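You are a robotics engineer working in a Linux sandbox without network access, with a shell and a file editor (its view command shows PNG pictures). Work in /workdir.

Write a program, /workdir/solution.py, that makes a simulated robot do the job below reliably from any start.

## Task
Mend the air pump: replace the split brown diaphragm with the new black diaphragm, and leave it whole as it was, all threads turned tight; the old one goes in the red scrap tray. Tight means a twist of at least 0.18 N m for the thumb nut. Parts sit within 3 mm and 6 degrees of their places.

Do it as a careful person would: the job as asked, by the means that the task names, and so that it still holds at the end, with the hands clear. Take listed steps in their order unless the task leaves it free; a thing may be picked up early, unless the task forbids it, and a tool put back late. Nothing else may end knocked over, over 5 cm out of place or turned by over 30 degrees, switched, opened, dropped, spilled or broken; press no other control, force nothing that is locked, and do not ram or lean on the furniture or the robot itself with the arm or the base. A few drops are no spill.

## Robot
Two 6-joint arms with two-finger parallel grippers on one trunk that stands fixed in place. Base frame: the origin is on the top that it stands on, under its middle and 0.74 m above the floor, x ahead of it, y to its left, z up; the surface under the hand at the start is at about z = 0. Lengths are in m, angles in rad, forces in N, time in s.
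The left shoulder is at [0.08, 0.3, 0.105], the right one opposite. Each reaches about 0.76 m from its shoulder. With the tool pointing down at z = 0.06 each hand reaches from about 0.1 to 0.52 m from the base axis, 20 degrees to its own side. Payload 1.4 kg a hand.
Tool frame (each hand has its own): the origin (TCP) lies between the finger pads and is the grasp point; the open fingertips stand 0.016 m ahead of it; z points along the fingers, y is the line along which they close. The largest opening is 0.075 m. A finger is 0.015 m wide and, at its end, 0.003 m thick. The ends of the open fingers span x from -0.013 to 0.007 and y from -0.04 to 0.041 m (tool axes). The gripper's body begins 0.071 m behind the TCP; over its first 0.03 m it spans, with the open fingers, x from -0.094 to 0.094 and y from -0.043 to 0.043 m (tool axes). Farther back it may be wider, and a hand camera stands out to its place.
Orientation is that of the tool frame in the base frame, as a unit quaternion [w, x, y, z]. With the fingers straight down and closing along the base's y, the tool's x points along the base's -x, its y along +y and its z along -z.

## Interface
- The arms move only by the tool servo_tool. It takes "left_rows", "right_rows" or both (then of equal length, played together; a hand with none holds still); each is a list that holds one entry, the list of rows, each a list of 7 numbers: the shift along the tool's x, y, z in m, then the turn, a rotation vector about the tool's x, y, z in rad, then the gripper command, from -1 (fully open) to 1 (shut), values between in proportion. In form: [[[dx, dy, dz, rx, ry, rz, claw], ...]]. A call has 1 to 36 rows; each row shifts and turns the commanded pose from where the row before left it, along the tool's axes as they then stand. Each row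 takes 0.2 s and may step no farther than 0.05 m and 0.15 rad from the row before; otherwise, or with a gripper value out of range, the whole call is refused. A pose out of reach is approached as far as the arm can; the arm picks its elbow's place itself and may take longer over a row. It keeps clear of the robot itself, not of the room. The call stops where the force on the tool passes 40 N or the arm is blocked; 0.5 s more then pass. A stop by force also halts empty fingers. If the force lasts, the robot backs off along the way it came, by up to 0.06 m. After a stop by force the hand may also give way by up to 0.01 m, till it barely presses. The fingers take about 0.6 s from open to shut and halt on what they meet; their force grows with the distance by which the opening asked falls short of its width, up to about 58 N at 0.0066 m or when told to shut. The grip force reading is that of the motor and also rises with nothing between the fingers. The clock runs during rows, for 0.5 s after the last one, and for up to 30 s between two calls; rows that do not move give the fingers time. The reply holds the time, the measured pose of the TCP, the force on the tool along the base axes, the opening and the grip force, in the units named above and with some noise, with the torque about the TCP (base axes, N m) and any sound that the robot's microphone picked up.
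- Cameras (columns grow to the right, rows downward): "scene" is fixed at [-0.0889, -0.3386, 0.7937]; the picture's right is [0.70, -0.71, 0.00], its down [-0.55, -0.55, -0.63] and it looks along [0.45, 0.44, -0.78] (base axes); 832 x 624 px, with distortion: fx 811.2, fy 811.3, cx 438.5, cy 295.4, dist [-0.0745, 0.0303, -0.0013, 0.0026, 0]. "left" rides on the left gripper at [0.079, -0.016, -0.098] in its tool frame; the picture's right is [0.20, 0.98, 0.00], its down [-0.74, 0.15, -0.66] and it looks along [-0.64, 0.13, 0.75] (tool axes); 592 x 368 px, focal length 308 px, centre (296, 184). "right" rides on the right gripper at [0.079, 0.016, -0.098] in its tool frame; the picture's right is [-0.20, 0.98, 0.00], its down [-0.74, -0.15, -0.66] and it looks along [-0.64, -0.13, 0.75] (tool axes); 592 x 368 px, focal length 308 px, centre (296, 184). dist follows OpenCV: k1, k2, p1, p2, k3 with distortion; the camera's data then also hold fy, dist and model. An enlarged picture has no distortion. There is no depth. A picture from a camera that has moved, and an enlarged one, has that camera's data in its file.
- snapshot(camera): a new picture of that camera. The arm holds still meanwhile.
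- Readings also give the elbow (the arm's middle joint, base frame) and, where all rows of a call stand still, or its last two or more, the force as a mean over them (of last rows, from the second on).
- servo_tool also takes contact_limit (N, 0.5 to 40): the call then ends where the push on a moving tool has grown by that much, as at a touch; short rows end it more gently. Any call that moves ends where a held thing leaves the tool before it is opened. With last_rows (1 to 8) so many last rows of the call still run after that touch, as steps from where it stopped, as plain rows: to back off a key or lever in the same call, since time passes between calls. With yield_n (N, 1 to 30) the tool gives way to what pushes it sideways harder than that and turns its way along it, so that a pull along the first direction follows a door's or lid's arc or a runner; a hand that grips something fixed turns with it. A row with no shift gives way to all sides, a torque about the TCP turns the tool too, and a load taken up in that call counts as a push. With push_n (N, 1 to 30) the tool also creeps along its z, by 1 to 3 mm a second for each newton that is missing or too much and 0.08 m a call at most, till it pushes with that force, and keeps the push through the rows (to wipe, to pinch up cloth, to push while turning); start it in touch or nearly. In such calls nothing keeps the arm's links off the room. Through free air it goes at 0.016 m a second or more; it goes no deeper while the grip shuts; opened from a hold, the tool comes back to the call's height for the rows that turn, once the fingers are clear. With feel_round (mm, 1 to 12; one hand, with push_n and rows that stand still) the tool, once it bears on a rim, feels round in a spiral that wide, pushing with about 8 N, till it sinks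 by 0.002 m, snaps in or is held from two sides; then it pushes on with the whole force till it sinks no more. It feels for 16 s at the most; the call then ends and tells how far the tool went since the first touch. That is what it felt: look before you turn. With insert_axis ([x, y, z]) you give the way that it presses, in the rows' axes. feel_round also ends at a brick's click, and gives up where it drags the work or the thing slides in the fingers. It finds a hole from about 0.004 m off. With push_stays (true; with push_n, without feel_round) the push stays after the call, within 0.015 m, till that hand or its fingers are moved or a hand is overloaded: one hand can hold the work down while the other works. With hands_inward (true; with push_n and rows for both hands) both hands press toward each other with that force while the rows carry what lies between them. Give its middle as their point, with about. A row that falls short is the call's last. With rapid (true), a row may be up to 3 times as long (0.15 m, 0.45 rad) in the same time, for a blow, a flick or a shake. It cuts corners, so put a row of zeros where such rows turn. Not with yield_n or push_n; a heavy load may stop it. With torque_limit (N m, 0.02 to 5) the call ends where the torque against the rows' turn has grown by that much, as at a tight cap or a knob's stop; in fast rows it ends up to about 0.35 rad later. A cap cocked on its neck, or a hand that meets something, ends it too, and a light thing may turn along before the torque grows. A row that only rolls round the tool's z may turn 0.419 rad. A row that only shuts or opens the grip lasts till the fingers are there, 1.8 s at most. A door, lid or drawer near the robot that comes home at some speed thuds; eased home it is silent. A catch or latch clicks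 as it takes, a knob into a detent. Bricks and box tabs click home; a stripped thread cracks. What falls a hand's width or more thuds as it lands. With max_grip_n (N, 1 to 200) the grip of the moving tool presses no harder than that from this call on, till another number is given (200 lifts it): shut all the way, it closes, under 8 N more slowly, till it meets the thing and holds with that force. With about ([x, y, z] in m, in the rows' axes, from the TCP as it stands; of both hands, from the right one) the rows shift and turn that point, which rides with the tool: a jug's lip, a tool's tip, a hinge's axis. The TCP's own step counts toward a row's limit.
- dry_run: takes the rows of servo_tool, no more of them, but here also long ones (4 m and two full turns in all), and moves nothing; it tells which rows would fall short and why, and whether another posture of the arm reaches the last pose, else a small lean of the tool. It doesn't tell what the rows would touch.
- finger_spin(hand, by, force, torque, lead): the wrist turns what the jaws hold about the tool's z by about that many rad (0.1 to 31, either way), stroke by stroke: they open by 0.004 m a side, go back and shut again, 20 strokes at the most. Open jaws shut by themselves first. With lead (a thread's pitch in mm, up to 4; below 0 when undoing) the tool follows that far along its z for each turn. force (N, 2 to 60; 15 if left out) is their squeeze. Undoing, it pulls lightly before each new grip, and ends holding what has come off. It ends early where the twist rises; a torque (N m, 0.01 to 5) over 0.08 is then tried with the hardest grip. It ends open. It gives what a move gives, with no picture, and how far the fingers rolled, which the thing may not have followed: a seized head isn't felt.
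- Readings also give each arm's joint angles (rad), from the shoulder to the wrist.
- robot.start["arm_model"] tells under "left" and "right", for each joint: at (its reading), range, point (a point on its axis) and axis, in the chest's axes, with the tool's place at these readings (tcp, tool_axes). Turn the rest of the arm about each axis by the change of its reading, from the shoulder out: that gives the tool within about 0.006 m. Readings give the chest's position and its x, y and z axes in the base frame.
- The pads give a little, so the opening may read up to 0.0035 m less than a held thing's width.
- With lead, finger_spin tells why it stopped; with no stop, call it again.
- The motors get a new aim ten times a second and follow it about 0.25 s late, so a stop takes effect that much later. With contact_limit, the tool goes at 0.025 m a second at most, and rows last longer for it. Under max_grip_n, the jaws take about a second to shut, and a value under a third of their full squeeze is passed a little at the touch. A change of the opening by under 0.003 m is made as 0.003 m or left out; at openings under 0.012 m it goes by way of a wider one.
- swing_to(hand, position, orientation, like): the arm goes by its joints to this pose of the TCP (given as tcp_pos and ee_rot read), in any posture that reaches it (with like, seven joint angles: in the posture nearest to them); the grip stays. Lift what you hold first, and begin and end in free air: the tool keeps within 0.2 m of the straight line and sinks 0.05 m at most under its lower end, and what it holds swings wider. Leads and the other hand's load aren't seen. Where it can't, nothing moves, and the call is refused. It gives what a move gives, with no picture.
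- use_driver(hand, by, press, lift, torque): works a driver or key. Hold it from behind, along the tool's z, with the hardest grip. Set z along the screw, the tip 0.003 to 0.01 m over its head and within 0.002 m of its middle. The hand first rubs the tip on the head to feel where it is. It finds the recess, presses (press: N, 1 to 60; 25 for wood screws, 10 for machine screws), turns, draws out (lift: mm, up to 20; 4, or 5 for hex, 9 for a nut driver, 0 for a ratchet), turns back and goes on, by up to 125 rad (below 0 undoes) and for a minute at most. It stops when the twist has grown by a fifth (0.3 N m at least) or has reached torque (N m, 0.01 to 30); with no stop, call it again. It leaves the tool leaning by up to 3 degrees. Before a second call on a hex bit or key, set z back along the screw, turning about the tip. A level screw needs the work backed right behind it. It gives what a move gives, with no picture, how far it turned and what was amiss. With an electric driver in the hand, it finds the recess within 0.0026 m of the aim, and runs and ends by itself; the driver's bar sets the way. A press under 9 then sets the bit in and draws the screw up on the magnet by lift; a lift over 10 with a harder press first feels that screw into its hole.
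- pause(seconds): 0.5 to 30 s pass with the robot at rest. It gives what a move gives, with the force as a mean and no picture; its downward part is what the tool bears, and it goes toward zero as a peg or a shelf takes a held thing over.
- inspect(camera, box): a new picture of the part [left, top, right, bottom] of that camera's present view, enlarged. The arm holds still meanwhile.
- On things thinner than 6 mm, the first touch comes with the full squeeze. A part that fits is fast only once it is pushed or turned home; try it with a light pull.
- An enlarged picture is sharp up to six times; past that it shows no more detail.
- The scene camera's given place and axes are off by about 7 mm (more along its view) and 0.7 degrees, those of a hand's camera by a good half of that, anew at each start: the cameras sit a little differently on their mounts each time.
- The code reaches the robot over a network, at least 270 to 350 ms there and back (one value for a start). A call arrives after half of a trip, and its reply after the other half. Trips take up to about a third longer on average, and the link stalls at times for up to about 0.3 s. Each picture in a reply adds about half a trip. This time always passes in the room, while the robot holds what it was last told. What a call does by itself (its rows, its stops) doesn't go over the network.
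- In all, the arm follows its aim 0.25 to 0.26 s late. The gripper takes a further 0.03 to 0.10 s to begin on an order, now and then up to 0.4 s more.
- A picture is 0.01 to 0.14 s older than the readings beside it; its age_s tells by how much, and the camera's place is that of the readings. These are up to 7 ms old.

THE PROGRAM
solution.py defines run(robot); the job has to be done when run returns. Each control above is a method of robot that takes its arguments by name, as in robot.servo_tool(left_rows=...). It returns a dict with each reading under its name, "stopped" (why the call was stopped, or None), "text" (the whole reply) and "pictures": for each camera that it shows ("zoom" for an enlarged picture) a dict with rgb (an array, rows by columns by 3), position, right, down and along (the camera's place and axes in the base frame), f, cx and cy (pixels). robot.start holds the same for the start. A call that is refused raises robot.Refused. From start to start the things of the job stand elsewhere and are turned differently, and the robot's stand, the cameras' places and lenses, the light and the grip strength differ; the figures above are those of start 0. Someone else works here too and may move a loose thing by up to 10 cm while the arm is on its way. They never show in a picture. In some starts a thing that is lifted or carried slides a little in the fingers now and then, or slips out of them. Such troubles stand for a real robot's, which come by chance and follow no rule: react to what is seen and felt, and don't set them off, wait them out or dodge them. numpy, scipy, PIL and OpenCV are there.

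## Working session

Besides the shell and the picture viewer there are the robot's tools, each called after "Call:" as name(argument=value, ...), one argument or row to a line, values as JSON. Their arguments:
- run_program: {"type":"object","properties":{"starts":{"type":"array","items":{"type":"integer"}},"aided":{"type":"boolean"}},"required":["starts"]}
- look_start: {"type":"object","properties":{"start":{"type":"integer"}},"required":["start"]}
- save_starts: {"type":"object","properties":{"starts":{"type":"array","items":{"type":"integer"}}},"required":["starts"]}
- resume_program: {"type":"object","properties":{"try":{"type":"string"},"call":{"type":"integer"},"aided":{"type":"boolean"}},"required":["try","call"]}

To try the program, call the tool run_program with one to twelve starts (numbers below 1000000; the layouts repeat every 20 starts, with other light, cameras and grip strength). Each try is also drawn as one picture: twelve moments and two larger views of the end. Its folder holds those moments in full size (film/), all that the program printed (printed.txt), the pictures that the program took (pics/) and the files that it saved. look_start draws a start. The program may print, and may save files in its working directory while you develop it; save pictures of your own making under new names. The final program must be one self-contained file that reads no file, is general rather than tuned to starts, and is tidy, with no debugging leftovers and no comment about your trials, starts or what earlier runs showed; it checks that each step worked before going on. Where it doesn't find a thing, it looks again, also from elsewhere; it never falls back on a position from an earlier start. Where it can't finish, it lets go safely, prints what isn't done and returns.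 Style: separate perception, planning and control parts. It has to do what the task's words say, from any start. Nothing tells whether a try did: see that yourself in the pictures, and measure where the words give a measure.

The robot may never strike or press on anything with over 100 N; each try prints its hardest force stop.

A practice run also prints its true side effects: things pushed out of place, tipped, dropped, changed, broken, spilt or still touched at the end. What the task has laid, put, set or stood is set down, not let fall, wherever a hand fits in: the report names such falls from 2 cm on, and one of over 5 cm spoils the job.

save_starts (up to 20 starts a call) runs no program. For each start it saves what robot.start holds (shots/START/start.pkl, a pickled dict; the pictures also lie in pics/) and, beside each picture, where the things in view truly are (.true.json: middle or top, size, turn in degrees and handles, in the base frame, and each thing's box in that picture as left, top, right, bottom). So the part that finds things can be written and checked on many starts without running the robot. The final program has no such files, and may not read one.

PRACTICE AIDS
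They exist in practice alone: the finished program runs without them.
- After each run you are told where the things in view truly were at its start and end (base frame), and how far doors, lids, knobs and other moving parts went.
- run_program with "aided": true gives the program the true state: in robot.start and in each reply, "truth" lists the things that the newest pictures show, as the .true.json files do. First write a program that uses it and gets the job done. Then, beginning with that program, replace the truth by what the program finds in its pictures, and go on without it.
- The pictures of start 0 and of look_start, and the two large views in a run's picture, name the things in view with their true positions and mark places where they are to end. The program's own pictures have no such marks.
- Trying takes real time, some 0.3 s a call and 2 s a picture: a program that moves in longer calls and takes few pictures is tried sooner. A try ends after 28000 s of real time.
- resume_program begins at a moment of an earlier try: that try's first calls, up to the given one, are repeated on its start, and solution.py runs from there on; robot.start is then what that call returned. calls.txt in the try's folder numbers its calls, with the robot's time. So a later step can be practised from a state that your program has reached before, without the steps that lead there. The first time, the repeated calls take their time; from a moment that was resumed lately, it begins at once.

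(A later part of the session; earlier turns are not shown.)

```bash
cd /workdir; cat src/45_plan.py src/47_two.py
```

```text
# ======================================================================================
# Planning: where the hands look from, take the parts and put them
# ======================================================================================

PLAY = 16 * MM  # how much wider than a part the fingers open
HEADINGS = np.arange(24) * 15 * DEG
STANDS = (0, 0), (0.06, 0), (0.13, 0), (0, 0.1), (0, -0.1), (0.06, 0.15), (0.06, -0.15)
SIGHT = np.dstack([*np.mgrid[-0.8:0.8:7j, -0.55:0.25:5j], np.ones((7, 5))]).reshape(-1, 3)


def rest_pose(arm, board):
    """Drawn in, and swung outward as long as that keeps the hand near the board."""
    poses = [flat(*arm.base, azimuth * DEG * np.sign(arm.base[1])) @ pointing_down([0.22, 0, 0.175], 0, 22 * DEG)
             for azimuth in (45, 30, 15, 0)]
    return next((pose for pose in poses if board is not None and abs((inv(board) @ pose)[0, 3]) < 0.52), poses[-1])


def survey_poses(arm):
    """Poses from which the hand's camera looks over the top before the robot, to one side and the other."""
    return [flat(*arm.base, -azimuth * DEG * np.sign(arm.base[1])) @ pointing_down([0.25, 0, 0.13], 0)
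            for azimuth in (30, 0, 55, 15, 75)]


def outlook(arm, tool, board):
    """The share of the hand's picture that the board fills."""
    camera = inv(board) @ tool @ arm.mount
    rays = SIGHT @ camera[:3, :3].T
    ground = camera[:3, 3] + rays * camera[2, 3] / np.maximum(-rays[:, 2:], 1e-3)
    return (np.abs(ground[:, :2]) < BOARD_HALF).all(1).mean()


def awkwardness(arm, tool, board):
    """Grows as the hand leans, as it sees less of the grid, and near poses at which things have gone wrong."""
    mishaps = sum(np.exp(-np.sum((difference(tool, pose) / np.repeat([0.1, 0.6], 3)) ** 2)) for pose in arm.mishaps)
    return np.arccos(np.clip(-tool[2, 2], -1, 1)) / (20 * DEG) + 3 * max(0, 0.7 - outlook(arm, tool, board)) + mishaps


def in_sight(arm, body, tool, points):
    """The share of the points that the hand's camera has well within its picture, past the fingers and their load."""
    eye = arm.mount[:3, 3]
    rays = apply(inv(tool), points) - eye
    x, y, z = (rays @ arm.mount[:3, :3]).T
    return ((np.abs(x) < 0.85 * z) & (np.abs(y) < 0.55 * z) & (hits(eye, rays, body.shapes[1:]) > 1)).mean()


def beside(arm, body, tool, points, obstacles):
    """The pose near this one from which the hand's camera sees most of the points."""
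    tools = [lifted(arm, body, tool @ flat(x, y), CRUISE) for x in (-0.05, 0, 0.05, 0.1) for y in (-0.12, -0.085, 0.085, 0.12)]
    tools = [pose for pose in tools if pose is not None and headroom(body, pose, obstacles) > 5 * MM]
    return max(tools, default=tool,
               key=lambda pose: in_sight(arm, body, pose, points) - 2 * norm(difference(pose, tool)[:3]))


def vantages(arm, point, board, obstacles, back):
    """The best pose from which the hand's camera sees a point, and the best one that looks from another side."""
    body, options, patch = gripper(arm.side, 75), [], point + Cylinder.spokes(HEADINGS[::6]) * 0.02
    for heading, (farther, aside) in product(HEADINGS, STANDS):
        tool = pointing_down(point - rot(UP * heading) @ [back + farther, aside, 0], heading)
        tool = lifted(arm, body, tool, CRUISE + 0.01) if 0.13 < norm((tool[:3, 3] - arm.base)[:2]) < 0.6 else None
        if tool is not None and in_sight(arm, body, tool, patch) == 1:
            options.append((awkwardness(arm, tool, board) + 12 * np.hypot(farther, aside), tool))
    tools, sides = [], []
    for _, tool in sorted(options, key=lambda option: option[0]):
        side = unit(((tool @ arm.mount)[:3, 3] - point)[:2])
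        if len(tools) < 2 and all(side @ other < 0.5 for other in sides) and headroom(body, tool, obstacles) > 10 * MM:
            tools, sides = tools + [tool], sides + [side]
    return tools


def grasp_of(pinch, lean, heading=0.0):
    """A part's pose in the frame of a tool that pinches it at a point without the fingertips passing its underside."""
    beyond = 7 * MM
    if abs(lean) < 60 * DEG:
        beyond = min(beyond, (pinch[2] - 2 * MM - 4 * MM * abs(np.sin(lean))) / np.cos(lean))
    return inv(pointing_down(pinch, heading, lean) @ flat(z=beyond - FINGERTIP))


def is_upright(pose):
    return tilt_of(pose) < 10 * DEG


def grasps_of(part, pose, pinch):
    if not is_upright(pose) and not part.period:
        leans = tilt_of(pose) + np.array([-42, -35, -27, -18, -8, 0, 12, 25, 30, 35, 38, 41]) * DEG
        return [flat(yaw=roll * DEG) @ grasp_of(pinch, sign * lean) for sign in (1, -1) for lean in leans
                for roll in ((0, -25, 25) if lean > 155 * DEG else (0,))]
    return [grasp_of(pinch, lean * DEG, heading) for lean in (0, 6, -6, 12, -12, 19, -19, 27, -27)
            for heading in ((0, np.pi) if part.period else (0,))]


def spins(part, pose):
    """The poses that are as good as this one; a tilted round part is taken with the fingers closing level."""
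    if part.period:
        return [pose]
    level = np.arctan2(pose[2, 1], pose[2, 0])
    return [pose @ flat(yaw=yaw) for yaw in (HEADINGS if is_upright(pose) else (level, level + np.pi))]


@dataclass
class Reach:
    """A hand's pose at a part's pose."""
    cost: float
    pose: np.ndarray
    tool: np.ndarray


def choose(arm, part, grasp, options, rise, board, obstacles, slack=0.0):
    """The best of the part's poses, given with costs, that the hand can come down to with this grasp.

    The hand may be stopped as much as `slack` above it.
    """
    body, best = gripper(arm.side, int(min(part.kind.width + PLAY, OPEN) / MM)), None
    reaches = [Reach(cost, pose, pose @ inv(grasp)) for cost, pose in options]
    reaches = [reach for reach in reaches if reach.tool[2, 2] < -0.7 and norm(reach.tool[:3, 3] - arm.base) < 0.62]
    for reach in reaches:
        reach.cost += awkwardness(arm, reach.tool, board)
    for reach in sorted(reaches, key=lambda reach: reach.cost):
        if best and reach.cost > best.cost:
            break
        room = arm.room(raised(reach.tool, rise))
        room = min(room, arm.room(reach.tool)) if room > 0 else room
        reach.cost += 8 * max(0, 0.15 - room)
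        if room > 0 and (not best or reach.cost < best.cost):
            if all(headroom(body, raised(reach.tool, dz), obstacles) > 0 for dz in (slack, rise / 2, rise)):
                best = reach
    return best


class Goal:
    """The poses, with costs, that a part is to be brought to, and how far above them it comes straight down."""

    def __init__(self, options, rise=0.025):
        self.options, self.rise = options, rise


def seat_goal(bench, part):
    return Goal([(0, pose) for pose in spins(part, bench.pump.pose @ part.seat)], part.kind.rise)


def tray_goal(bench, part):
    spots = [(norm(xy) / 20, bench.tray.pose @ flat(*np.array(xy) * MM, 7 * MM)) for xy in product((-12, 0, 12), repeat=2)]
    return Goal([(cost, pose) for cost, spot in spots for pose in spins(part, spot)], 0.03)


def parking_cost(bench, part, pose, things):
    """How badly a place suits a part that is to wait there; infinite if it is off the board or close to something."""
    footprint = apply(pose, part.kind.footprint)
    gap = things.query(footprint[:, :2])[0].min()
    rim = (BOARD_HALF - np.abs(apply(inv(bench.board), footprint)[:, :2])).min()
    if gap < 0.02 or rim < 0.005:
        return np.inf
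    apart = norm(pose[:2, 3] - bench.pump.pose[:2, 3])
    return 60 * max(0, 0.05 - gap) + 30 * max(0, 0.03 - rim) + 15 * max(0, 0.15 - apart) + apart


def parking_goal(bench, part, users):
    """Free places on the board that these arms reach well; the strip that both reach is left for handing over."""
    things, options = cKDTree(edge_points(bench.others(part))[:, :2]), []
    spots = apply(bench.board, [(x, y, BOARD_TOP) for x in np.linspace(-0.27, 0.27, 19) for y in np.linspace(-0.11, 0.11, 9)])
    for spot in spots[bench.levels(spots, part) < BOARD_TOP + 1 * MM]:
        spans = [norm(spot - arm.base) for arm in users]
        if max(spans) < 0.52 and min(spans) > 0.16:
            extra = 12 * max(0, max(spans) - 0.3) + 8 * max(0, 0.14 - abs(spot[1]))
            poses = [flat(*spot, yaw) for yaw in HEADINGS[::2] + yaw_of(bench.board)]
            costs = [parking_cost(bench, part, pose, things) for pose in (poses[:6] if part.period else poses[:1])]
            options += [(costs[k % len(costs)] + extra, pose) for k, pose in enumerate(poses)]
    return Goal(sorted((option for option in options if option[0] < np.inf), key=lambda option: option[0])[:240])


def righting_goal(parking, part, arm, grasp):
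    """Parking places, with a tilted part turned as far upright as the hand can lean.

    A part that may fall back is best left where the hand can lean the other way to take it again.
    """
    lean, options = np.arctan2(grasp[2, 0], -grasp[2, 2]), []
    other_way = grasp_of(part.kind.pinch, -np.sign(lean) * 40 * DEG)
    for tilt in np.unique(np.maximum(abs(lean) - np.array([40, 34, 26, 14, 0]) * DEG, 0)):
        lying = part.resting(np.sign(lean) * tilt)
        for cost, pose in parking.options[:96]:
            again = tilt < 30 * DEG or arm.room(raised(pose @ inv(other_way), 0.03)) > 0
            options.append((cost + tilt / (6 * DEG) + 3 * (not again), pose @ lying))
    return Goal(options)


@dataclass
class Transfer:
    cost: float
    arm: Arm
    grasp: np.ndarray
    pick: Reach


def plan_transfers(arms, part, pinch, goal_for, bench, obstacles, current):
    """The hands and grasps that serve for taking a part and bringing it to its goal, the best first."""
    poses, transfers = spins(part, bench.pose_of(part)), []
    rise = 0.03 if part.sits is None else max(0.03, part.kind.rise)
    picks = [(arm, grasp, choose(arm, part, grasp, [(0.4 * (arm is not current), pose) for pose in poses],
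                                 rise, bench.board, obstacles))
             for arm in arms for grasp in grasps_of(part, poses[0], pinch)]
    for arm, grasp, pick in sorted((entry for entry in picks if entry[2]), key=lambda entry: entry[2].cost):
        while transfers and transfers[0].cost < pick.cost:
            yield transfers.pop(0)
        goal = goal_for(arm, grasp)
        if place := choose(arm, part, grasp, goal.options, goal.rise, bench.board, obstacles):
            insort(transfers, Transfer(pick.cost + place.cost, arm, grasp, pick), key=lambda plan: plan.cost)
    yield from transfers


# ======================================================================================
# Planning: turning a nut, and holding the pump down while the other hand pulls
# ======================================================================================

@dataclass
class Strokes:
    """A grasp on a nut, and the headings between which the hand can turn it."""
    cost: float
    arm: Arm
    grasp: np.ndarray
    low: float
    high: float

    def tool(self, pose, heading):
        return flat(*pose[:3, 3], heading) @ inv(self.grasp)

    def heading(self, tool):
        middle = (self.low + self.high) / 2
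        return middle + wrap(yaw_of(tool @ self.grasp) - middle)


def plan_strokes(arms, nut, bench, obstacles, current):
    seat, plans = bench.pump.pose @ nut.seat, []
    for arm, lean in product(arms, np.array([0, 4, 8, 12, 17, 22]) * DEG):
        body, grasp = gripper(arm.side, int((nut.kind.width + PLAY) / MM)), grasp_of(nut.kind.pinch, lean)

        def serves(heading):
            tool = flat(*seat[:3, 3], heading) @ inv(grasp)
            return min(arm.room(tool), arm.room(raised(tool, 0.025))) > 0 and headroom(body, tool, obstacles) > -1 * MM

        headings = arm.azimuth(seat[:3, 3]) + np.arange(-100, 101, 10) * DEG
        run = max((list(run) for good, run in groupby(headings, serves) if good), key=len, default=[])
        if len(run) > 8:
            cost = lean / (10 * DEG) + (21 - len(run)) / 4 + 0.4 * (arm is not current)
            plans.append(Strokes(cost, arm, grasp, run[0], run[-1]))
    if not plans:
        raise Trouble(f"no hand can turn the {nut.name}")
    return min(plans, key=lambda plan: plan.cost)


PRESS_SPOTS = (12, 0, 22), (12, -13, 22), (12, 13, 22), (37, 0, 34), (-33, -18, 22), (-33, 18, 22)
PUMP_WEIGHT = 5.0


@dataclass
class Hold:
    """Shut fingertips on the chassis at a spot, given in the pump's frame."""
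    arm: Arm
    spot: np.ndarray
    tool: np.ndarray

    @property
    def cost(self):
        return self.press_for(16) / 4 + np.arccos(-self.tool[2, 2]) / (30 * DEG)

    @cached_property
    def solid(self):
        return Solid(placed(gripper(self.arm.side, 0).shapes, self.tool), 0.012)

    def press_for(self, pull):
        """The force that keeps the chassis from tipping over any of its edges under a pull at the boss."""
        edges = np.array([(1, 0, 78), (-1, 0, 78), (0, 1, 28), (0, -1, 28)])
        boss, spot = (edges[:, 2] - edges[:, :2] @ xy for xy in ((-12, 0), self.spot[:2] / MM))
        return ((pull * boss - PUMP_WEIGHT * edges[:, 2]) / spot).max()


def holds(arm, pump, obstacles):
    body, tips = gripper(arm.side, 0), np.array([(x, y, 16) for x in (-4.5, 5.5) for y in (-3, 3)]) * MM
    for spot, turn, lean, roll in product(np.array(PRESS_SPOTS) * MM, range(-60, 61, 20), (30, 42, 54, 66),
                                          (-105, -70, -35, 0, 35, 70, 105)):
        point = apply(pump, spot)
        R = pointing_down(ZERO, arm.azimuth(point) + turn * DEG, lean * DEG)[:3, :3] @ rot(UP * roll * DEG)
        corners = tips @ R.T
        tool = frame(R, point - np.r_[corners[:, :2].mean(0), corners[:, 2].min()])
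        if apply(tool, body.points)[:, 2].min() > 0.02 and min(arm.room(tool), arm.room(raised(tool, 0.05))) > 0.05:
            if headroom(body, raised(tool, 4 * MM), obstacles) > 2.5 * MM:
                yield Hold(arm, spot, tool)


def pulls(arm, bench, obstacles):
    """The grasps on the old diaphragm; those with which it cannot go straight to the tray cost more."""
    part, tray = bench.old, tray_goal(bench, bench.old)
    body = gripper(arm.side, int((part.kind.width + PLAY) / MM))
    for lean in 0, 10, -10, 20, -20, 30:
        grasp = grasp_of(part.kind.pinch, lean * DEG)
        detour = choose(arm, part, grasp, tray.options, tray.rise, bench.board, obstacles) is None
        for spun in spins(part, bench.pose_of(part)):
            tool = spun @ inv(grasp)
            if min(arm.room(tool), arm.room(raised(tool, 0.05))) > 0.03 and headroom(body, tool, obstacles) > 0:
                yield Transfer(awkwardness(arm, tool, bench.board) + 1.5 * detour, arm, grasp, Reach(0, spun, tool))


def plan_pulls(arms, bench):
    """Pairs of a hold on the chassis and a grasp on the old diaphragm that leave each other room, the best first."""
    part, pairs, ranked = bench.old, [], []
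    for puller, holder in (arms, arms[::-1]):
        grasps = list(pulls(puller, bench, surroundings(bench, arms, part)))
        if grasps:
            pairs += product(holds(holder, bench.pump.pose, surroundings(bench, arms)), grasps)
    for hold, pull in sorted(pairs, key=lambda pair: pair[0].cost + pair[1].cost):
        cost, body = hold.cost + pull.cost, gripper(pull.arm.side, int((part.kind.width + PLAY) / MM))
        while ranked and ranked[0][0] < cost:
            yield ranked.pop(0)[1:]
        if norm(apply(hold.tool, (-0.03, 0, -0.09)) - apply(pull.pick.tool, (-0.03, 0, -0.09))) > 0.11:
            room = AMPLE
            for dz in (0, 0.02, 0.04):
                room = min(room, headroom(body, raised(pull.pick.tool, dz), [hold.solid])) if room > 4 * MM else room
            if room > 4 * MM:
                ranked = sorted(ranked + [(cost + max(0, 0.014 - room) / (4 * MM), hold, pull)], key=lambda entry: entry[0])
    yield from (entry[1:] for entry in ranked)
```

```bash
cd /workdir; cat dev/80_dev.py dev/full.py build.sh res.sh st.sh tr.sh; cat ev.py
```

```text
# ---------------------------------------------------------------- dev only
import copyreg, pickle, time, os, sys, traceback
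np.set_printoptions(precision=2, suppress=True, linewidth=200)
SC=np.array([1e3,1e3,1e3,57.3,57.3,57.3])
def pad(): _print('.'+' '*2500+'.')
def ypr(T): return np.round(Rotation.from_matrix(T[:3,:3]@np.diag([-1.,1,-1])).as_euler('ZYX',degrees=True),1)
def ps(T): return f"({T[0,3]*1e3:.1f},{T[1,3]*1e3:.1f},{T[2,3]*1e3:.1f}) y{yaw_of(T)/DEG:.1f} t{tilt_of(T)/DEG:.1f}"
class G: n=0; k=0; stop=999; depth=0; truth=None; t0=time.time(); out=open('trace.txt','w'); last=None; reg=True; time=0
def say(*a): _print(f"{G.n:4d} {'  '*G.depth}"+' '.join(str(x) for x in a),file=G.out,flush=True)
def extra(r): return [l[:260] for l in r['text'].split('\n') if not l.startswith(('left_','right_','time','chest','left joints','right joints'))]
class Counting:
    def __init__(s,robot): s.__dict__.update(robot=robot,start=robot.start,Refused=robot.Refused)
    def __getattr__(s,k):
        f=getattr(s.robot,k)
        def g(*a,**kw):
            G.n+=1; r=f(*a,**kw); G.last=r; G.time=r.get('time',G.time)
            if k=='servo_tool':
                side='left' if 'left_rows' in kw else 'right'; x=extra(r)
                say(f"> {side[0]} {len(kw[side+'_rows'][0])}r",*[f'{a}={b}' for a,b in kw.items() if 'rows' not in a],np.round(np.array(r[side+'_tcp_pos'])*1e3,1),'F',np.array(r[side+'_ft_force']),'Mz',r[side+'_wrist_torque'][2],'gap',round(r[side+'_finger_gap']*1e3,1),r['stopped'] or '',x or '')
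            elif k=='dry_run': say('> dry',r['text'][:110])
            if r.get('truth'): G.truth=r['truth']
            return r
        return g
def desc(x):
    if isinstance(x,Part): return x.name
    if isinstance(x,Hand): return x.side
    if isinstance(x,np.ndarray) and x.shape==(4,4): return ps(x)
    if isinstance(x,np.ndarray) and x.shape==(3,): return str(np.round(x*1e3))
    if isinstance(x,Sighting): return f"L{x.likeness:.2f} S{x.support:.2f} n{x.found:.0f} v{x.shown:.2f} {'' if x.good else 'BAD '}{ps(x.pose)}"
    if isinstance(x,(bool,float,int,str,type(None),np.floating,np.bool_)): return str(x)[:8]
    if isinstance(x,Reach): return f'reach c{x.cost:.1f} {ps(x.pose)} tool{ypr(x.tool)}'
    if isinstance(x,Transfer): return f'transfer {x.arm.side} c{x.cost:.1f} {desc(x.pick)}'
    if isinstance(x,Strokes): return f'strokes {x.arm.side} c{x.cost:.1f} {x.low/DEG:.0f}..{x.high/DEG:.0f} lean{np.arccos(-x.grasp[2,2])/DEG:.0f}'
    if isinstance(x,Hold): return f'hold {x.arm.side} {x.spot*1e3} {ypr(x.tool)}'
    return ''
def trace(owner,name,enter=True):
    f=globals()[name] if owner is None else getattr(owner,name)
    def g(*a,**k):
        args=' '.join(d for d in map(desc,a) if d); t=time.process_time()
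        if enter: say(name,args)
        G.depth+=1
        try: r=f(*a,**k)
        finally: G.depth-=1
        if not enter or desc(r) not in('','None'): say('=' if enter else name,'' if enter else args,'->',desc(r),f'[{time.process_time()-t:.1f}s]' if time.process_time()-t>1 else '')
        return r
    globals().__setitem__(name,g) if owner is None else setattr(owner,name,g)
RAW={n:globals()[n] for n in 'search leads sight_again sight_seated sight_held sight_stud fit_mount register find_board intruder'.split()}
for n in 'examine approach pick set_down park fetch line_up engage let_go unscrew lift_nut twist look_inside hold_down pull_off push_home start_nut make_safe feel_height'.split():
    trace(next(c for c in (Station,Handling,Job) if n in c.__dict__),n)
trace(Handling,'plan',False); trace(Handling,'reach_for',False); trace(Job,'fits_both',False)
def tag(v): v.n=G.n; return v
def vmeta(v): return dict(n=v.n,f=v.f,centre=v.centre,given=v.given,pose=v.pose,grey=v.grey,mount=v.mount,covered=cv2.imencode('.png',v.covered)[1])
def snap(bench): return dict(board=bench.board,parts={p.name:dict(pose=p.pose,sits=p.sits,seat=p.seat,lost=p.lost,astray=p.astray) for p in bench.parts})
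def record(kind,views,part,bench,**more):
    with open('events.pkl','ab') as f: pickle.dump(dict(kind=kind,views=[vmeta(v) for v in views],part=part.name,bench=bench and snap(bench),truth=G.truth,n=G.n,**more),f)
_picture,_look,_close=Hand.picture,Hand.look,Hand.close_up
def register(view,board): G.reg=RAW['register'](view,board); return G.reg
def find_board(view): r=RAW['find_board'](view); say('find_board',G.reg,desc(r)); return r
def look(h,board):
    before=h.pose; v=_look(h,board); say('look',h.side,'' if G.reg else 'UNREG',np.round(v.tool[:3,3]*1e3,1),ypr(v.tool),'innov',np.round(difference(before,v.tool)*SC,1),*(['load',np.round(difference(h.load.seat,inv(G.bench.pump.pose)@h.load.pose)*SC,1)[:3]] if h.load else [])); return v
def sight_again(views,part,bench):
    record('confirm',views,part,bench); x=RAW['sight_again'](views,part,bench); y=x or Sighting(Likeness(views,part,bench),part.pose)
    say('confirm',part.name,desc(y),'d',np.round(difference(part.pose,y.pose)*SC,1)[[0,1,5]]); return x
def search(views,part,bench): record('search',views,part,bench); return RAW['search'](views,part,bench)
def leads(view,part,bench):
    record('leads',[view],part,bench); t=time.process_time(); r=RAW['leads'](view,part,bench); say('leads',part.name,'@',view.n,[(round(float(s),2),*np.round(p*1e3).astype(int).tolist()) for s,p in r],f'[{time.process_time()-t:.1f}s]'); return r
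def sight_seated(views,part,bench):
    record('seated',views,part,bench); r=RAW['sight_seated'](views,part,bench)
    say('seated',part.name,*([f"L{r.likeness:.2f} S{r.support:.2f} n{r.found:.0f}",np.round(difference(part.seat,inv(bench.pump.pose)@r.pose)*SC,1)] if r else ['NONE']))
    return r
def sight_held(views,part,tool,grasp,gap,slipped):
    if not slipped: record('held',views,part,None,tool=tool,grasp=grasp,gap=gap)
    r=RAW['sight_held'](views,part,tool,grasp,gap,slipped); d=np.round(difference(np.eye(4),inv(tool)@r.pose)*SC,1)[[0,1,2,4]]; t=f"L{r.likeness:.2f} S{r.support:.2f} n{r.found:.0f}{'' if r.good else ' BAD'} {d}"
    if slipped: say('held',part.name,f'gap{gap*1e3:.1f}',np.round(grasp[:3,3]*1e3,1),G.steady,'| slip',t)
    G.steady=t; return r
def sight_stud(views,nut,bench):
    record('stud',views,nut,bench); r=RAW['sight_stud'](views,nut,bench); say('stud',r[:3,3]*1e3,'same' if r is nut.seat else ''); return r
def fit_mount(views,given): r=RAW['fit_mount'](views,given); say('mount',r[0][:3,3]*1e3,given[:3,3]*1e3,round(r[1],2)); return r
for n in 'search plan_strokes pump_stays_down'.split(): trace(None,n,False)
Hand.picture,Hand.look,Hand.close_up=(lambda h: tag(_picture(h))),look,(lambda h,v,p: tag(_close(h,v,p)))
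class P(pickle.Pickler):
    def persistent_id(s,o):
        if isinstance(o,type) and globals().get(o.__name__) is o and o.__module__==P.__module__: return o.__name__
        if isinstance(o,Kind): return next(k for k,v in globals().items() if v is o)
        if isinstance(o,Counting): return 'ROBOT'
    def reducer_override(s,o):
        if type(o).__module__==P.__module__ and not isinstance(o,type) and hasattr(o,'__dict__'):
            d=dict(o.__dict__)
            if isinstance(o,View): d={k:v for k,v in d.items() if k not in('tones','gradients')}; d['matches']={}
            if isinstance(o,Hand): d['reply']={a:b for a,b in o.reply.items() if a!='pictures'}
            if isinstance(o,Job): d['tight']=list(o.tight); d['recent']=o.recent if any(p.lost for p in o.bench.parts) else []
            return copyreg._reconstructor,(type(o),object,None),d
        return NotImplemented
class Stop(Exception): pass
_attempt=Job.attempt
def attempt(job,action):
    if isinstance(action,partial) and action.func.__name__=='do':
        if (G.stop in action.args[0].name if isinstance(G.stop,str) else G.k>=G.stop): raise Stop
        P(open(f'step{G.k}.ck','wb')).dump((G.n,job)); say('=== STEP',G.k,action.args[0].name,f'| real {time.time()-G.t0:.0f}s cpu {time.process_time():.0f}s sim {G.time:.0f}s'); G.k+=1
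    return _attempt(job,action)
Job.attempt=attempt
def main(robot,resume=None,stop=999,hook=None):
    robot=globals()['ROBOT']=Counting(robot); G.stop=stop
    try:
        if resume:
            G.n,job=load(resume); G.k=int(resume.split('step')[1][:-3]); job.tight=set(job.tight)
        else: job=Job(robot)
        G.bench=job.bench
        if hook: hook(job)
        try: job.work()
        except Stop: pass
        undone=[s.name for s in job.steps()]
        job.finish(); say('=== END','DONE' if not undone else 'UNDONE '+undone[0],f'real {time.time()-G.t0:.0f}s cpu {time.process_time():.0f}s sim {G.time:.0f}s')
    except Exception: say('CRASH',traceback.format_exc()); _print('CRASH')

_print=print
def print(*a,**k):
    if 'file' not in k and a and str(a[0]).startswith('Trouble'): say('!!!',*a)
    else: _print(*a,**k)
def load(path):
    class U(pickle.Unpickler):
        def persistent_load(s,n): return globals()[n]
    return U(open(path,'rb')).load()
def run(robot): main(robot)
#!/bin/bash
# ./build.sh            -> final solution.py from src/
# ./build.sh dev/x.py.. -> src + dev extras
cd /workdir
if [ $# -eq 0 ]; then cat src/*.py > solution.py; else cat src/*.py dev/80_dev.py "$@" > solution.py; fi
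python3 -c "import ast;ast.parse(open('solution.py').read())" && wc -l solution.py
#!/bin/bash
# res.sh RUN_startS STEP [stop] : build a dev solution resuming at that checkpoint; prints the call number
cd /workdir; d=$(ls -d /workdir/runs/${1}* | tail -1)
echo "def run(robot): main(robot,resume='$d/step$2.ck',stop=${3:-99})" > dev/r.py; ./build.sh dev/r.py $4
echo $(basename $d) call $(grep "=== STEP $2 " $d/trace.txt | head -1 | awk '{print $1}')
#!/bin/bash
# st.sh RUN : trouble summary of all starts in a run (S=1: with steps)
for d in /workdir/runs/${1}*; do echo "## $(basename $d) $(grep -c '=== STEP' $d/trace.txt) steps"; 
awk -v S=$S '/=== STEP/{st=$0; sub(/ \|.*/,"",st); sub(/=== STEP /,"#",st); if(S)print st} /!!!|CRASH|=== END|Error|Refused/{ s=st; sub(/^ *[0-9]+ +/,"",s); if(/=== END/||S)print; else print $0" <"s">" }' $d/trace.txt | sed 's/  */ /g; s/!!! Trouble: //; s/ the / /g' | cut -c1-${W:-150} | head -${N:-14}; done
#!/bin/bash
# tr.sh run-prefix [from-call [to-call]] : trace without servo lines unless V=1
d=$(ls -d /workdir/runs/${1}* | tail -1); echo $d
awk -v a=${2:-0} -v b=${3:-99999} '($1+0>=a && $1+0<=b) || $1!~/^[0-9]/' $d/trace.txt | { if [ -z "$V" ]; then grep -v '^ *[0-9]* *> '; else cat; fi; } | { if [ -z "$L" ]; then grep -v '^ *[0-9]* *look [lr][a-z]*  '; else cat; fi; } | sed 's/\([^ ]\)  */\1 /g; s/\[ /[/g; s/ \]/]/g' | cut -c1-${W:-170}
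import os; os.environ['OMP_NUM_THREADS']='1'
import glob,pickle,json,sys,time
_cwd=os.getcwd(); os.makedirs('/tmp/ev',exist_ok=True); os.chdir('/tmp/ev')
exec(open('/workdir/off.py').read()); os.chdir(_cwd)
globals().update(RAW)
OLDORDER=['thumb nut 1','thumb nut 2','cover','lever','old diaphragm','new diaphragm','scrap tray','pump']
class Run:
    def __init__(s,prefix):
        s.dir=sorted(glob.glob(f'/workdir/runs/{prefix}*'))[-1]; s.events=[]
        with open(s.dir+'/events.pkl','rb') as f:
            while True:
                try: s.events.append(pickle.load(f))
                except EOFError: break
        s.pics=[]
        for j in sorted(glob.glob(s.dir+'/pics/*.json')):
            if j.endswith('true.json'): continue
            d=json.load(open(j)); s.pics.append((j[:-4]+'png',d))
        s.key=np.array([np.r_[d['position'],np.array(d['along'])*.1,d['f']*1e-4] for _,d in s.pics])
        s.calls=[l.split()[-1] for l in open(s.dir+'/calls.txt')]
    def file(s,m):
        k=np.r_[m['given'][:3,3],m['given'][:3,2]*.1,m['f']*1e-4]; d=norm(s.key-k,axis=1); c=np.nonzero(d<d.min()+2e-6)[0]
        if len(c)>1:
            idx=sum(x in('snapshot','inspect') for x in s.calls[:m['n']])+2; c=[c[np.abs(c-idx).argmin()]]
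        return s.pics[c[0]]
    def view(s,m):
        f,d=s.file(m); d=dict(d,rgb=cv2.imread(f)[:,:,::-1]); v=View(d); v.pose=m['pose'].copy(); v.grey=m['grey']; v.covered=cv2.imdecode(m['covered'],0); v.n=m['n']; v.file=f
        v.mount=m['mount'] if 'mount' in m else np.eye(4) if m['tool'] is None else inv(m['tool'])@v.pose
        return v
    def bench(s,e):
        b=Bench(); b.board=e['bench']['board']; ps_=e['bench']['parts']
        if not isinstance(ps_,dict): ps_=dict(zip(OLDORDER,ps_))
        for p in b.parts: p.__dict__.update(ps_[p.name])
        return b
    def get(s,n,kind=None,part=None):
        e=next(e for e in s.events if e.get('n',e['views'][-1]['n'])>=n and kind in(None,e['kind']) and (part is None or part in e['part'])); return s.open(e)
    def open(s,e):
        b=s.bench(e) if e['bench'] else Bench(); return [s.view(m) for m in e['views']],next(p for p in b.parts if p.name==e['part']),b,e
def label(im,t): cv2.putText(im,t,(4,16),0,.55,(0,0,0),3); cv2.putText(im,t,(4,16),0,.55,(255,255,255),1); return im
def gim(a,sc=1): return cv2.resize(cv2.cvtColor(np.clip(a*255,0,255).astype(np.uint8),cv2.COLOR_GRAY2BGR),None,fx=sc,fy=sc)
TN={'new diaphragm':'new black diaphragm','old diaphragm':'split brown diaphragm','cover':'air pump cover','lever':'magnet arm','pump':'air pump chassis','scrap tray':'red scrap tray'}
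def crop(im,c,h=100):
    x,y=np.array(c).astype(int); x=np.clip(x,-h,im.shape[1]+h); y=np.clip(y,-h,im.shape[0]+h); im=cv2.copyMakeBorder(im,h*3,h*3,h*3,h*3,0); return im[y+2*h:y+4*h,x+2*h:x+4*h].copy()
ROBOT=None
```

```bash
cd /workdir; ./tr.sh 050_start33 | head -190
```

```text
/workdir/runs/050_start33
   0 === STEP 0 find the board with the left hand | real 0s cpu 0s sim 0s
   8 mount [80.17 -14.18 -95.45] [78.46 -16.7 -96.58] 0.88
   9 find_board True None
  11 find_board True (293.8,122.2,0.0) y-90.0 t0.0
  11 === STEP 1 find the board with the right hand | real 13s cpu 1s sim 16s
  19 mount [76.09 14.19 -91.39] [79.83 17.12 -98.87] 0.92
  20 find_board True (296.5,98.4,0.0) y-90.0 t0.0
  20 === STEP 2 find the pump | real 23s cpu 2s sim 28s
  20 leads pump @ 11 [(0.28, 266, 436, 0), (0.16, 533, 76, 0)] [0.1s]
  20 leads pump @ 20 [(0.42, 567, -3, 0)] [0.0s]
  22 leads pump @ 22 [(0.51, 236, 18, 9), (0.37, 557, 8, 0), (0.05, 585, -230, 0)] [0.1s]
  22 examine pump [236. 18. 9.]
  28 search pump -> L0.82 S0.74 n452 v0.91 (232.6,58.0,9.0) y69.8 t0.0 [1.1s]
  28 === STEP 3 find the scrap tray | real 44s cpu 8s sim 49s
  28 leads scrap tray @ 11 [] [0.0s]
  28 leads scrap tray @ 20 [(0.8, 253, -108, 9)] [0.0s]
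  28 leads scrap tray @ 22 [(0.79, 243, -115, 9)] [0.0s]
  28 leads scrap tray @ 24 [(0.68, 233, -110, 9)] [0.0s]
  28 leads scrap tray @ 27 [] [0.0s]
  28 examine scrap tray [253. -108. 9.]
  34 search scrap tray -> L0.87 S0.62 n176 v1.00 (245.4,-111.1,9.0) y86.1 t0.0 
  34 === STEP 4 find the new diaphragm | real 60s cpu 11s sim 64s
  34 leads new diaphragm @ 11 [(0.4, 522, 93, 14)] [0.1s]
  34 leads new diaphragm @ 20 [(0.31, 210, -23, 23)] [0.1s]
  34 leads new diaphragm @ 22 [(0.25, 527, 148, 14), (0.61, 207, -22, 23)] [0.1s]
  34 leads new diaphragm @ 24 [(0.43, 193, -107, 23), (0.17, 551, 85, 14)] [0.2s]
  34 leads new diaphragm @ 27 [(0.58, 140, 302, 14)] [0.1s]
  34 leads new diaphragm @ 30 [(0.47, 205, -19, 23)] [0.1s]
  34 leads new diaphragm @ 33 [(0.55, 208, -20, 23)] [0.1s]
  34 examine new diaphragm [207. -22. 23.]
  40 search new diaphragm -> None 
  40 search new diaphragm -> L0.58 S0.50 n118 v0.39 (205.3,-0.6,11.0) y49.8 t128.0 
  40 === STEP 5 stand the new diaphragm in a free place | real 75s cpu 15s sim 77s
  40 park new diaphragm
  40 plan new diaphragm -> None 
  40 !!! Trouble: the new diaphragm seems to lie where no hand can move it.
  40 === STEP 6 find the new diaphragm | real 75s cpu 16s sim 77s
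  40 make_safe 
  42 leads new diaphragm @ 42 [(0.47, 186, 32, 23), (0.31, 555, 87, 14), (0.37, 197, -89, 23), (0.37, 192, -102, 23)] [0.2s]
  44 leads new diaphragm @ 44 [] [0.0s]
  46 leads new diaphragm @ 46 [(0.47, 187, 51, 23), (0.49, 187, 37, 21), (0.21, 527, 105, 12)] [0.2s]
  48 leads new diaphragm @ 48 [(0.48, 194, 66, 21)] [0.1s]
  51 leads new diaphragm @ 51 [(0.33, 509, 121, 14), (0.52, 128, 318, 6), (0.48, 131, 322, 6)] [0.1s]
  51 examine new diaphragm [128. 318. 6.]
  60 search new diaphragm -> L0.80 S0.55 n187 v1.00 (145.7,302.6,18.1) y7.0 t132.4 [2.0s]
  60 === STEP 7 stand the new diaphragm in a free place | real 135s cpu 28s sim 148s
  60 park new diaphragm
  62 plan new diaphragm -> transfer left c27.4 reach c3.5 (145.7,302.6,18.1) y-176.3 t132.4 tool[3.7 38. -0.] [2.4s]
  62 pick new diaphragm transfer left c27.4 reach c3.5 (145.7,302.6,18.1) y-176.3 t132.4 tool[3.7 38. -0.]
  62 approach left new diaphragm (152.0,303.0,25.9) y-176.3 t142.0
  65 confirm new diaphragm L0.88 S0.89 n58 v1.00 (145.6,302.7,18.1) y6.8 t132.4 d [-0.2 0. -0.2]
  67 confirm new diaphragm L0.88 S0.88 n67 v1.00 (145.4,302.7,18.1) y6.9 t132.4 d [-0.1 0. 0.1]
  72 confirm new diaphragm L0.88 S0.90 n78 v1.00 (145.6,302.8,18.1) y6.7 t132.4 d [0.2 0.2 -0.3]
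  80 held new diaphragm gap14.8 [-0.6 -0. 11.3] L0.89 S0.88 n50 [0.1 0.2 1. 0.3] | slip L0.89 S0.91 n54 [0. 0.2 0.9 0.8]
  80 reach_for left -> reach c23.9 (311.2,192.7,27.4) y-121.2 t130.3 tool[58.4 40. -0.6] 
  80 set_down left reach c23.9 (311.2,192.7,27.4) y-121.2 t130.3 tool[58.4 40. -0.6] 0.025
  82 held new diaphragm gap14.8 [-0.6 -0. 11.3] L0.91 S0.89 n50 [0.1 0.2 0.9 0.4] | slip L0.92 S0.90 n54 [0. 0.1 0.3 1.7]
  88 leads new diaphragm @ 88 [(0.81, 307, 188, 21), (0.05, 595, 182, 12), (0.31, 256, 135, 23)] [0.1s]
  88 examine new diaphragm [307. 188. 21.]
  94 search new diaphragm -> None [1.0s]
  94 search new diaphragm -> L0.69 S0.65 n273 v1.00 (312.2,192.9,27.4) y59.5 t130.0 [1.9s]
  94 === STEP 8 stand the new diaphragm in a free place | real 195s cpu 41s sim 210s
  94 park new diaphragm
  95 plan new diaphragm -> transfer left c16.2 reach c0.4 (312.2,192.9,27.4) y-122.3 t130.0 tool[57.7 -8. 0.] [12.3s]
  95 pick new diaphragm transfer left c16.2 reach c0.4 (312.2,192.9,27.4) y-122.3 t130.0 tool[57.7 -8. 0.]
  95 approach left new diaphragm (309.0,188.0,32.5) y-122.3 t172.0
  97 confirm new diaphragm L0.79 S0.62 n59 v1.00 (312.1,192.7,27.4) y59.9 t130.0 d [-0.1 -0.2 0.4]
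  99 confirm new diaphragm L0.71 S0.51 n46 v1.00 (311.8,192.6,27.4) y60.2 t130.0 d [-0.2 -0.1 0.3]
 101 confirm new diaphragm L0.58 S0.47 n60 v1.00 (311.8,192.6,27.4) y60.3 t130.0 d [0. -0. 0.1]
 105 held new diaphragm gap15.4 [-5.2 0.1 3.4] L0.82 S0.45 n34 [-0.2 0. -0.7 -0.5] | slip L0.82 S0.40 n31 [-0. 0. -0.7 -0.4]
 105 reach_for left -> reach c15.9 (311.2,192.7,22.8) y58.8 t82.5 tool[57.8 40. -0.3] 
 105 set_down left reach c15.9 (311.2,192.7,22.8) y58.8 t82.5 tool[57.8 40. -0.3] 0.025
 107 held new diaphragm gap15.4 [-5.2 0.1 3.4] L0.82 S0.46 n35 [-0.1 0. -0.9 -0.4] | slip L0.82 S0.48 n37 [-0. 0. -1.2 -1.]
 114 leads new diaphragm @ 114 [(0.81, 301, 176, 21), (0.07, 591, 182, 14), (0.32, 258, 134, 23), (0.45, 308, 179, 23)] [0.2s]
 114 examine new diaphragm [301. 176. 21.]
 120 search new diaphragm -> None [1.3s]
 120 search new diaphragm -> L0.70 S0.65 n278 v1.00 (305.3,180.1,27.3) y60.0 t132.1 [2.2s]
 120 === STEP 9 stand the new diaphragm in a free place | real 274s cpu 65s sim 276s
 120 park new diaphragm
 121 plan new diaphragm -> transfer left c15.4 reach c0.9 (305.3,180.1,27.3) y-124.3 t132.1 tool[55.7 -18. -0.] [12.7s]
 121 pick new diaphragm transfer left c15.4 reach c0.9 (305.3,180.1,27.3) y-124.3 t132.1 tool[55.7 -18. -0.]
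 121 approach left new diaphragm (301.2,174.1,31.9) y-124.3 t162.0
 123 confirm new diaphragm L0.63 S0.60 n50 v1.00 (305.5,180.4,27.3) y59.5 t132.1 d [0.2 0.2 -0.4]
 125 confirm new diaphragm L0.75 S0.40 n34 v0.91 (305.5,180.5,27.3) y59.3 t132.1 d [-0.1 0.1 -0.2]
 127 confirm new diaphragm L0.54 S0.71 n15 v0.15 (307.4,179.4,27.3) y58.5 t132.1 d [1.9 -1.1 -0.8]
 133 held new diaphragm gap15.4 [-6. -0.1 5.3] L0.85 S0.32 n25 [0. -0.1 0.3 0.1] | slip L0.87 S0.33 n26 [0. -0.1 0.4 0.4]
 133 reach_for left -> reach c14.4 (311.2,192.7,22.3) y58.8 t73.6 tool[60.8 40. 1.9] 
 133 set_down left reach c14.4 (311.2,192.7,22.3) y58.8 t73.6 tool[60.8 40. 1.9] 0.025
 135 held new diaphragm gap15.4 [-6. -0.1 5.3] L0.85 S0.34 n26 [-0. -0.1 0.1 -0.1] | slip L0.87 S0.34 n26 [0. -0.1 0.3 0.5]
 142 leads new diaphragm @ 142 [(0.8, 297, 174, 23), (0.08, 591, 183, 14), (0.35, 256, 135, 23), (0.5, 303, 179, 23)] [0.2s]
 142 examine new diaphragm [297. 174. 23.]
 148 search new diaphragm -> None [1.2s]
 148 search new diaphragm -> None [2.2s]
 148 leads new diaphragm @ 144 [(0.71, 295, 175, 21), (0.14, 577, 153, 14), (0.12, 594, 176, 12), (0.61, 291, 178, 23)] [0.2s]
 148 leads new diaphragm @ 147 [(0.87, 300, 175, 21), (0.23, 520, 100, 14), (0.67, 301, 171, 23), (0.43, 261, 142, 21)] [0.3s]
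 150 leads new diaphragm @ 150 [(0.87, 299, 176, 21), (0.33, 260, 142, 23)] [0.1s]
 152 leads new diaphragm @ 152 [(0.86, 300, 176, 23), (0.2, 560, 144, 14), (0.4, 261, 142, 23)] [0.1s]
 154 leads new diaphragm @ 154 [(0.85, 299, 175, 21), (0.15, 580, 152, 6), (0.61, 303, 178, 23), (0.13, 588, 189, 12), (0.58, 305, 174, 23)] [0.2s]
 156 leads new diaphragm @ 156 [(0.87, 299, 177, 23), (0.75, 302, 173, 23), (0.5, 258, 137, 21)] [0.2s]
 158 leads new diaphragm @ 158 [(0.56, 211, 101, 23), (0.79, 296, 172, 23), (0.26, 554, 81, 14), (0.55, 214, 110, 23), (0.65, 289, 172, 23)] [0.3s]
 158 examine new diaphragm [211. 101. 23.]
 165 search new diaphragm -> None [1.1s]
 165 search new diaphragm -> None [2.0s]
 165 leads new diaphragm @ 161 [(0.87, 297, 175, 23), (0.53, 258, 135, 23), (0.57, 266, 131, 23)] [0.1s]
 165 leads new diaphragm @ 164 [(0.51, 205, 107, 21), (0.61, 288, 180, 23), (0.41, 185, 32, 23)] [0.1s]
 165 examine new diaphragm [266. 131. 23.]
 171 search new diaphragm -> None [1.1s]
 171 search new diaphragm -> None [2.0s]
 171 leads new diaphragm @ 167 [(0.25, 540, 111, 14), (0.72, 291, 173, 23), (0.41, 214, 103, 21), (0.62, 217, 119, 21), (0.52, 199, 51, 23)] [0.2s]
 171 leads new diaphragm @ 170 [(0.85, 299, 175, 21), (0.46, 263, 140, 23)] [0.1s]
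 171 examine new diaphragm [199. 51. 23.]
 177 search new diaphragm -> None 
 177 search new diaphragm -> None [1.0s]
 177 leads new diaphragm @ 173 [] [0.0s]
 177 leads new diaphragm @ 176 [(0.76, 295, 173, 23), (0.47, 195, 86, 23), (0.52, 204, 98, 23), (0.66, 188, 52, 21), (0.53, 202, 89, 23)] [0.2s]
 179 leads new diaphragm @ 179 [(0.4, 534, 62, 6), (0.05, 611, 268, 12), (0.17, 112, -273, 12)] [0.2s]
 181 leads new diaphragm @ 181 [(0.2, 566, 313, 12), (0.19, 590, 313, 12), (0.17, 539, 96, 14)] [0.2s]
 183 leads new diaphragm @ 183 [(0.69, 278, 120, 81), (0.7, 293, 167, 23), (0.25, 537, 86, 14)] [0.2s]
 183 examine new diaphragm [278. 120. 81.]
 189 search new diaphragm -> None 
 189 search new diaphragm -> None 
 189 leads new diaphragm @ 185 [(0.17, 560, 118, 6), (0.76, 297, 167, 23), (0.46, 216, 111, 21), (0.5, 212, 103, 23)] [0.2s]
 189 leads new diaphragm @ 188 [(0.88, 300, 176, 23), (0.39, 271, 136, 23)] [0.1s]
 191 leads new diaphragm @ 191 [(0.79, 300, 168, 23), (0.37, 270, 129, 23), (0.55, 306, 164, 23), (0.73, 300, 176, 23)] [0.2s]
 195 leads new diaphragm @ 195 [] [0.0s]
 198 leads new diaphragm @ 198 [] [0.0s]
 200 leads new diaphragm @ 200 [(0.52, 174, 30, 23), (0.67, 297, 176, 23), (0.49, 292, 178, 23), (0.57, 180, 29, 23), (0.62, 219, 110, 23)] [0.3s]
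 200 examine new diaphragm [174. 30. 23.]
 206 search new diaphragm -> None 
 206 search new diaphragm -> None [1.0s]
 206 leads new diaphragm @ 202 [] [0.0s]
 206 leads new diaphragm @ 205 [(0.51, 212, 100, 23), (0.63, 195, 54, 23), (0.59, 252, 135, 23), (0.52, 210, 90, 23), (0.58, 250, 137, 23)] [0.2s]
 208 leads new diaphragm @ 208 [(0.5, 178, 35, 23), (0.49, 215, 99, 23), (0.56, 183, 30, 23), (0.49, 207, 80, 23)] [0.2s]
 211 leads new diaphragm @ 211 [(0.27, 522, 144, 14), (0.64, 208, -22, 23)] [0.1s]
 211 examine new diaphragm [208. -22. 23.]
 218 search new diaphragm -> None 
 218 search new diaphragm -> None 
 218 leads new diaphragm @ 213 [(0.75, 300, 167, 23), (0.6, 300, 162, 23)] [0.1s]
 218 leads new diaphragm @ 217 [(0.53, 207, 94, 21), (0.49, 190, 45, 21), (0.45, 193, 70, 21)] [0.1s]
 220 leads new diaphragm @ 220 [] [0.0s]
 222 leads new diaphragm @ 222 [(0.66, 295, 158, 23), (0.71, 295, 164, 23)] [0.1s]
 225 leads new diaphragm @ 225 [(0.33, 193, -93, 23), (0.31, 192, -104, 23)] [0.1s]
 225 examine new diaphragm [534. 62. 6.]
 231 search new diaphragm -> None 
 231 search new diaphragm -> None 
 231 leads new diaphragm @ 227 [(0.21, 540, 149, 14), (0.19, 533, 96, 14)] [0.1s]
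 231 leads new diaphragm @ 230 [(0.13, 542, 190, 14), (0.22, 522, 132, 14), (0.15, 535, 176, 14), (0.17, 519, 123, 14), (0.17, 552, 208, 14)] [0.2s]
 231 examine new diaphragm [193. -93. 23.]
 239 search new diaphragm -> None 
 239 search new diaphragm -> None [1.7s]
 239 leads new diaphragm @ 234 [(0.77, 300, 171, 21), (0.6, 210, -19, 23)] [0.1s]
 239 leads new diaphragm @ 238 [(0.55, 189, 24, 23), (0.33, 197, -84, 23), (0.34, 193, -98, 21), (0.49, 184, 20, 23)] [0.1s]
 239 examine new diaphragm [522. 144. 14.]
 246 search new diaphragm -> None [1.7s]
 246 search new diaphragm -> None 
 246 leads new diaphragm @ 242 [(0.13, 560, 167, 14), (0.35, 515, 267, 14), (0.2, 574, 189, 14), (0.22, 534, 117, 12)] [0.1s]
 246 leads new diaphragm @ 245 [] [0.1s]
 246 examine new diaphragm [515. 267. 14.]
 252 search new diaphragm -> None 
 252 search new diaphragm -> L0.52 S0.63 n135 v0.42 (502.8,318.3,44.5) y-120.9 t98.0 [1.6s]
 252 === STEP 10 stand the new diaphragm in a free place | real 651s cpu 156s sim 675s
 252 park new diaphragm
 252 plan new diaphragm -> None 
 252 !!! Trouble: the new diaphragm seems to lie where no hand can move it.
 252 === STEP 11 find the new diaphragm | real 651s cpu 156s sim 675s
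 252 make_safe 
 254 leads new diaphragm @ 254 [(0.13, 602, 386, 14)] [0.0s]
 256 leads new diaphragm @ 256 [(0.24, 537, 309, 14), (0.47, 533, 123, 14), (0.18, 524, 306, 14)] [0.1s]
 258 leads new diaphragm @ 258 [(0.45, 527, 75, 12)] [0.1s]
 260 leads new diaphragm @ 260 [(0.2, 566, 313, 12), (0.18, 589, 313, 12), (0.18, 539, 96, 14)] [0.2s]
 262 leads new diaphragm @ 262 [(0.85, 298, 176, 23), (0.59, 303, 178, 23), (0.15, 580, 151, 6), (0.15, 587, 188, 12), (0.6, 304, 174, 23)] [0.2s]
 262 examine new diaphragm [298. 176. 23.]
 268 search new diaphragm -> None 
 268 search new diaphragm -> L0.68 S0.65 n286 v1.00 (301.9,178.4,27.4) y67.0 t132.0 [1.9s]
 268 === STEP 12 stand the new diaphragm in a free place | real 695s cpu 168s sim 720s
 268 park new diaphragm
 269 plan new diaphragm -> transfer left c15.4 reach c0.9 (301.9,178.4,27.4) y-119.4 t132.0 tool[60.6 -18. 0.] [11.6s]
 269 pick new diaphragm transfer left c15.4 reach c0.9 (301.9,178.4,27.4) y-119.4 t132.0 tool[60.6 -18. 0.]
 269 approach left new diaphragm (298.3,172.1,32.0) y-119.4 t162.0
 271 confirm new diaphragm L0.61 S0.46 n37 v1.00 (302.3,178.6,27.4) y66.4 t132.0 d [0.4 0.1 -0.6]
 274 confirm new diaphragm L0.85 S0.63 n44 v0.86 (302.0,178.1,27.4) y66.8 t132.0 d [-0.3 -0.5 0.4]
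 277 confirm new diaphragm L0.00 S0.00 n0 v0.01 BAD (302.0,178.1,27.4) y66.8 t132.0 d [0. 0. 0.]
 277 !!! Trouble: the new diaphragm is not to be seen where it was.
 277 === STEP 13 find the new diaphragm | real 728s cpu 181s sim 749s
 277 make_safe 
 281 leads new diaphragm @ 281 [(0.87, 300, 176, 23), (0.41, 264, 140, 23)] [0.1s]
 281 examine new diaphragm [300. 176. 23.]
 287 search new diaphragm -> None [1.9s]
 287 search new diaphragm -> L0.75 S0.77 n312 v1.00 (302.3,178.2,26.9) y58.2 t131.7 [1.6s]
```

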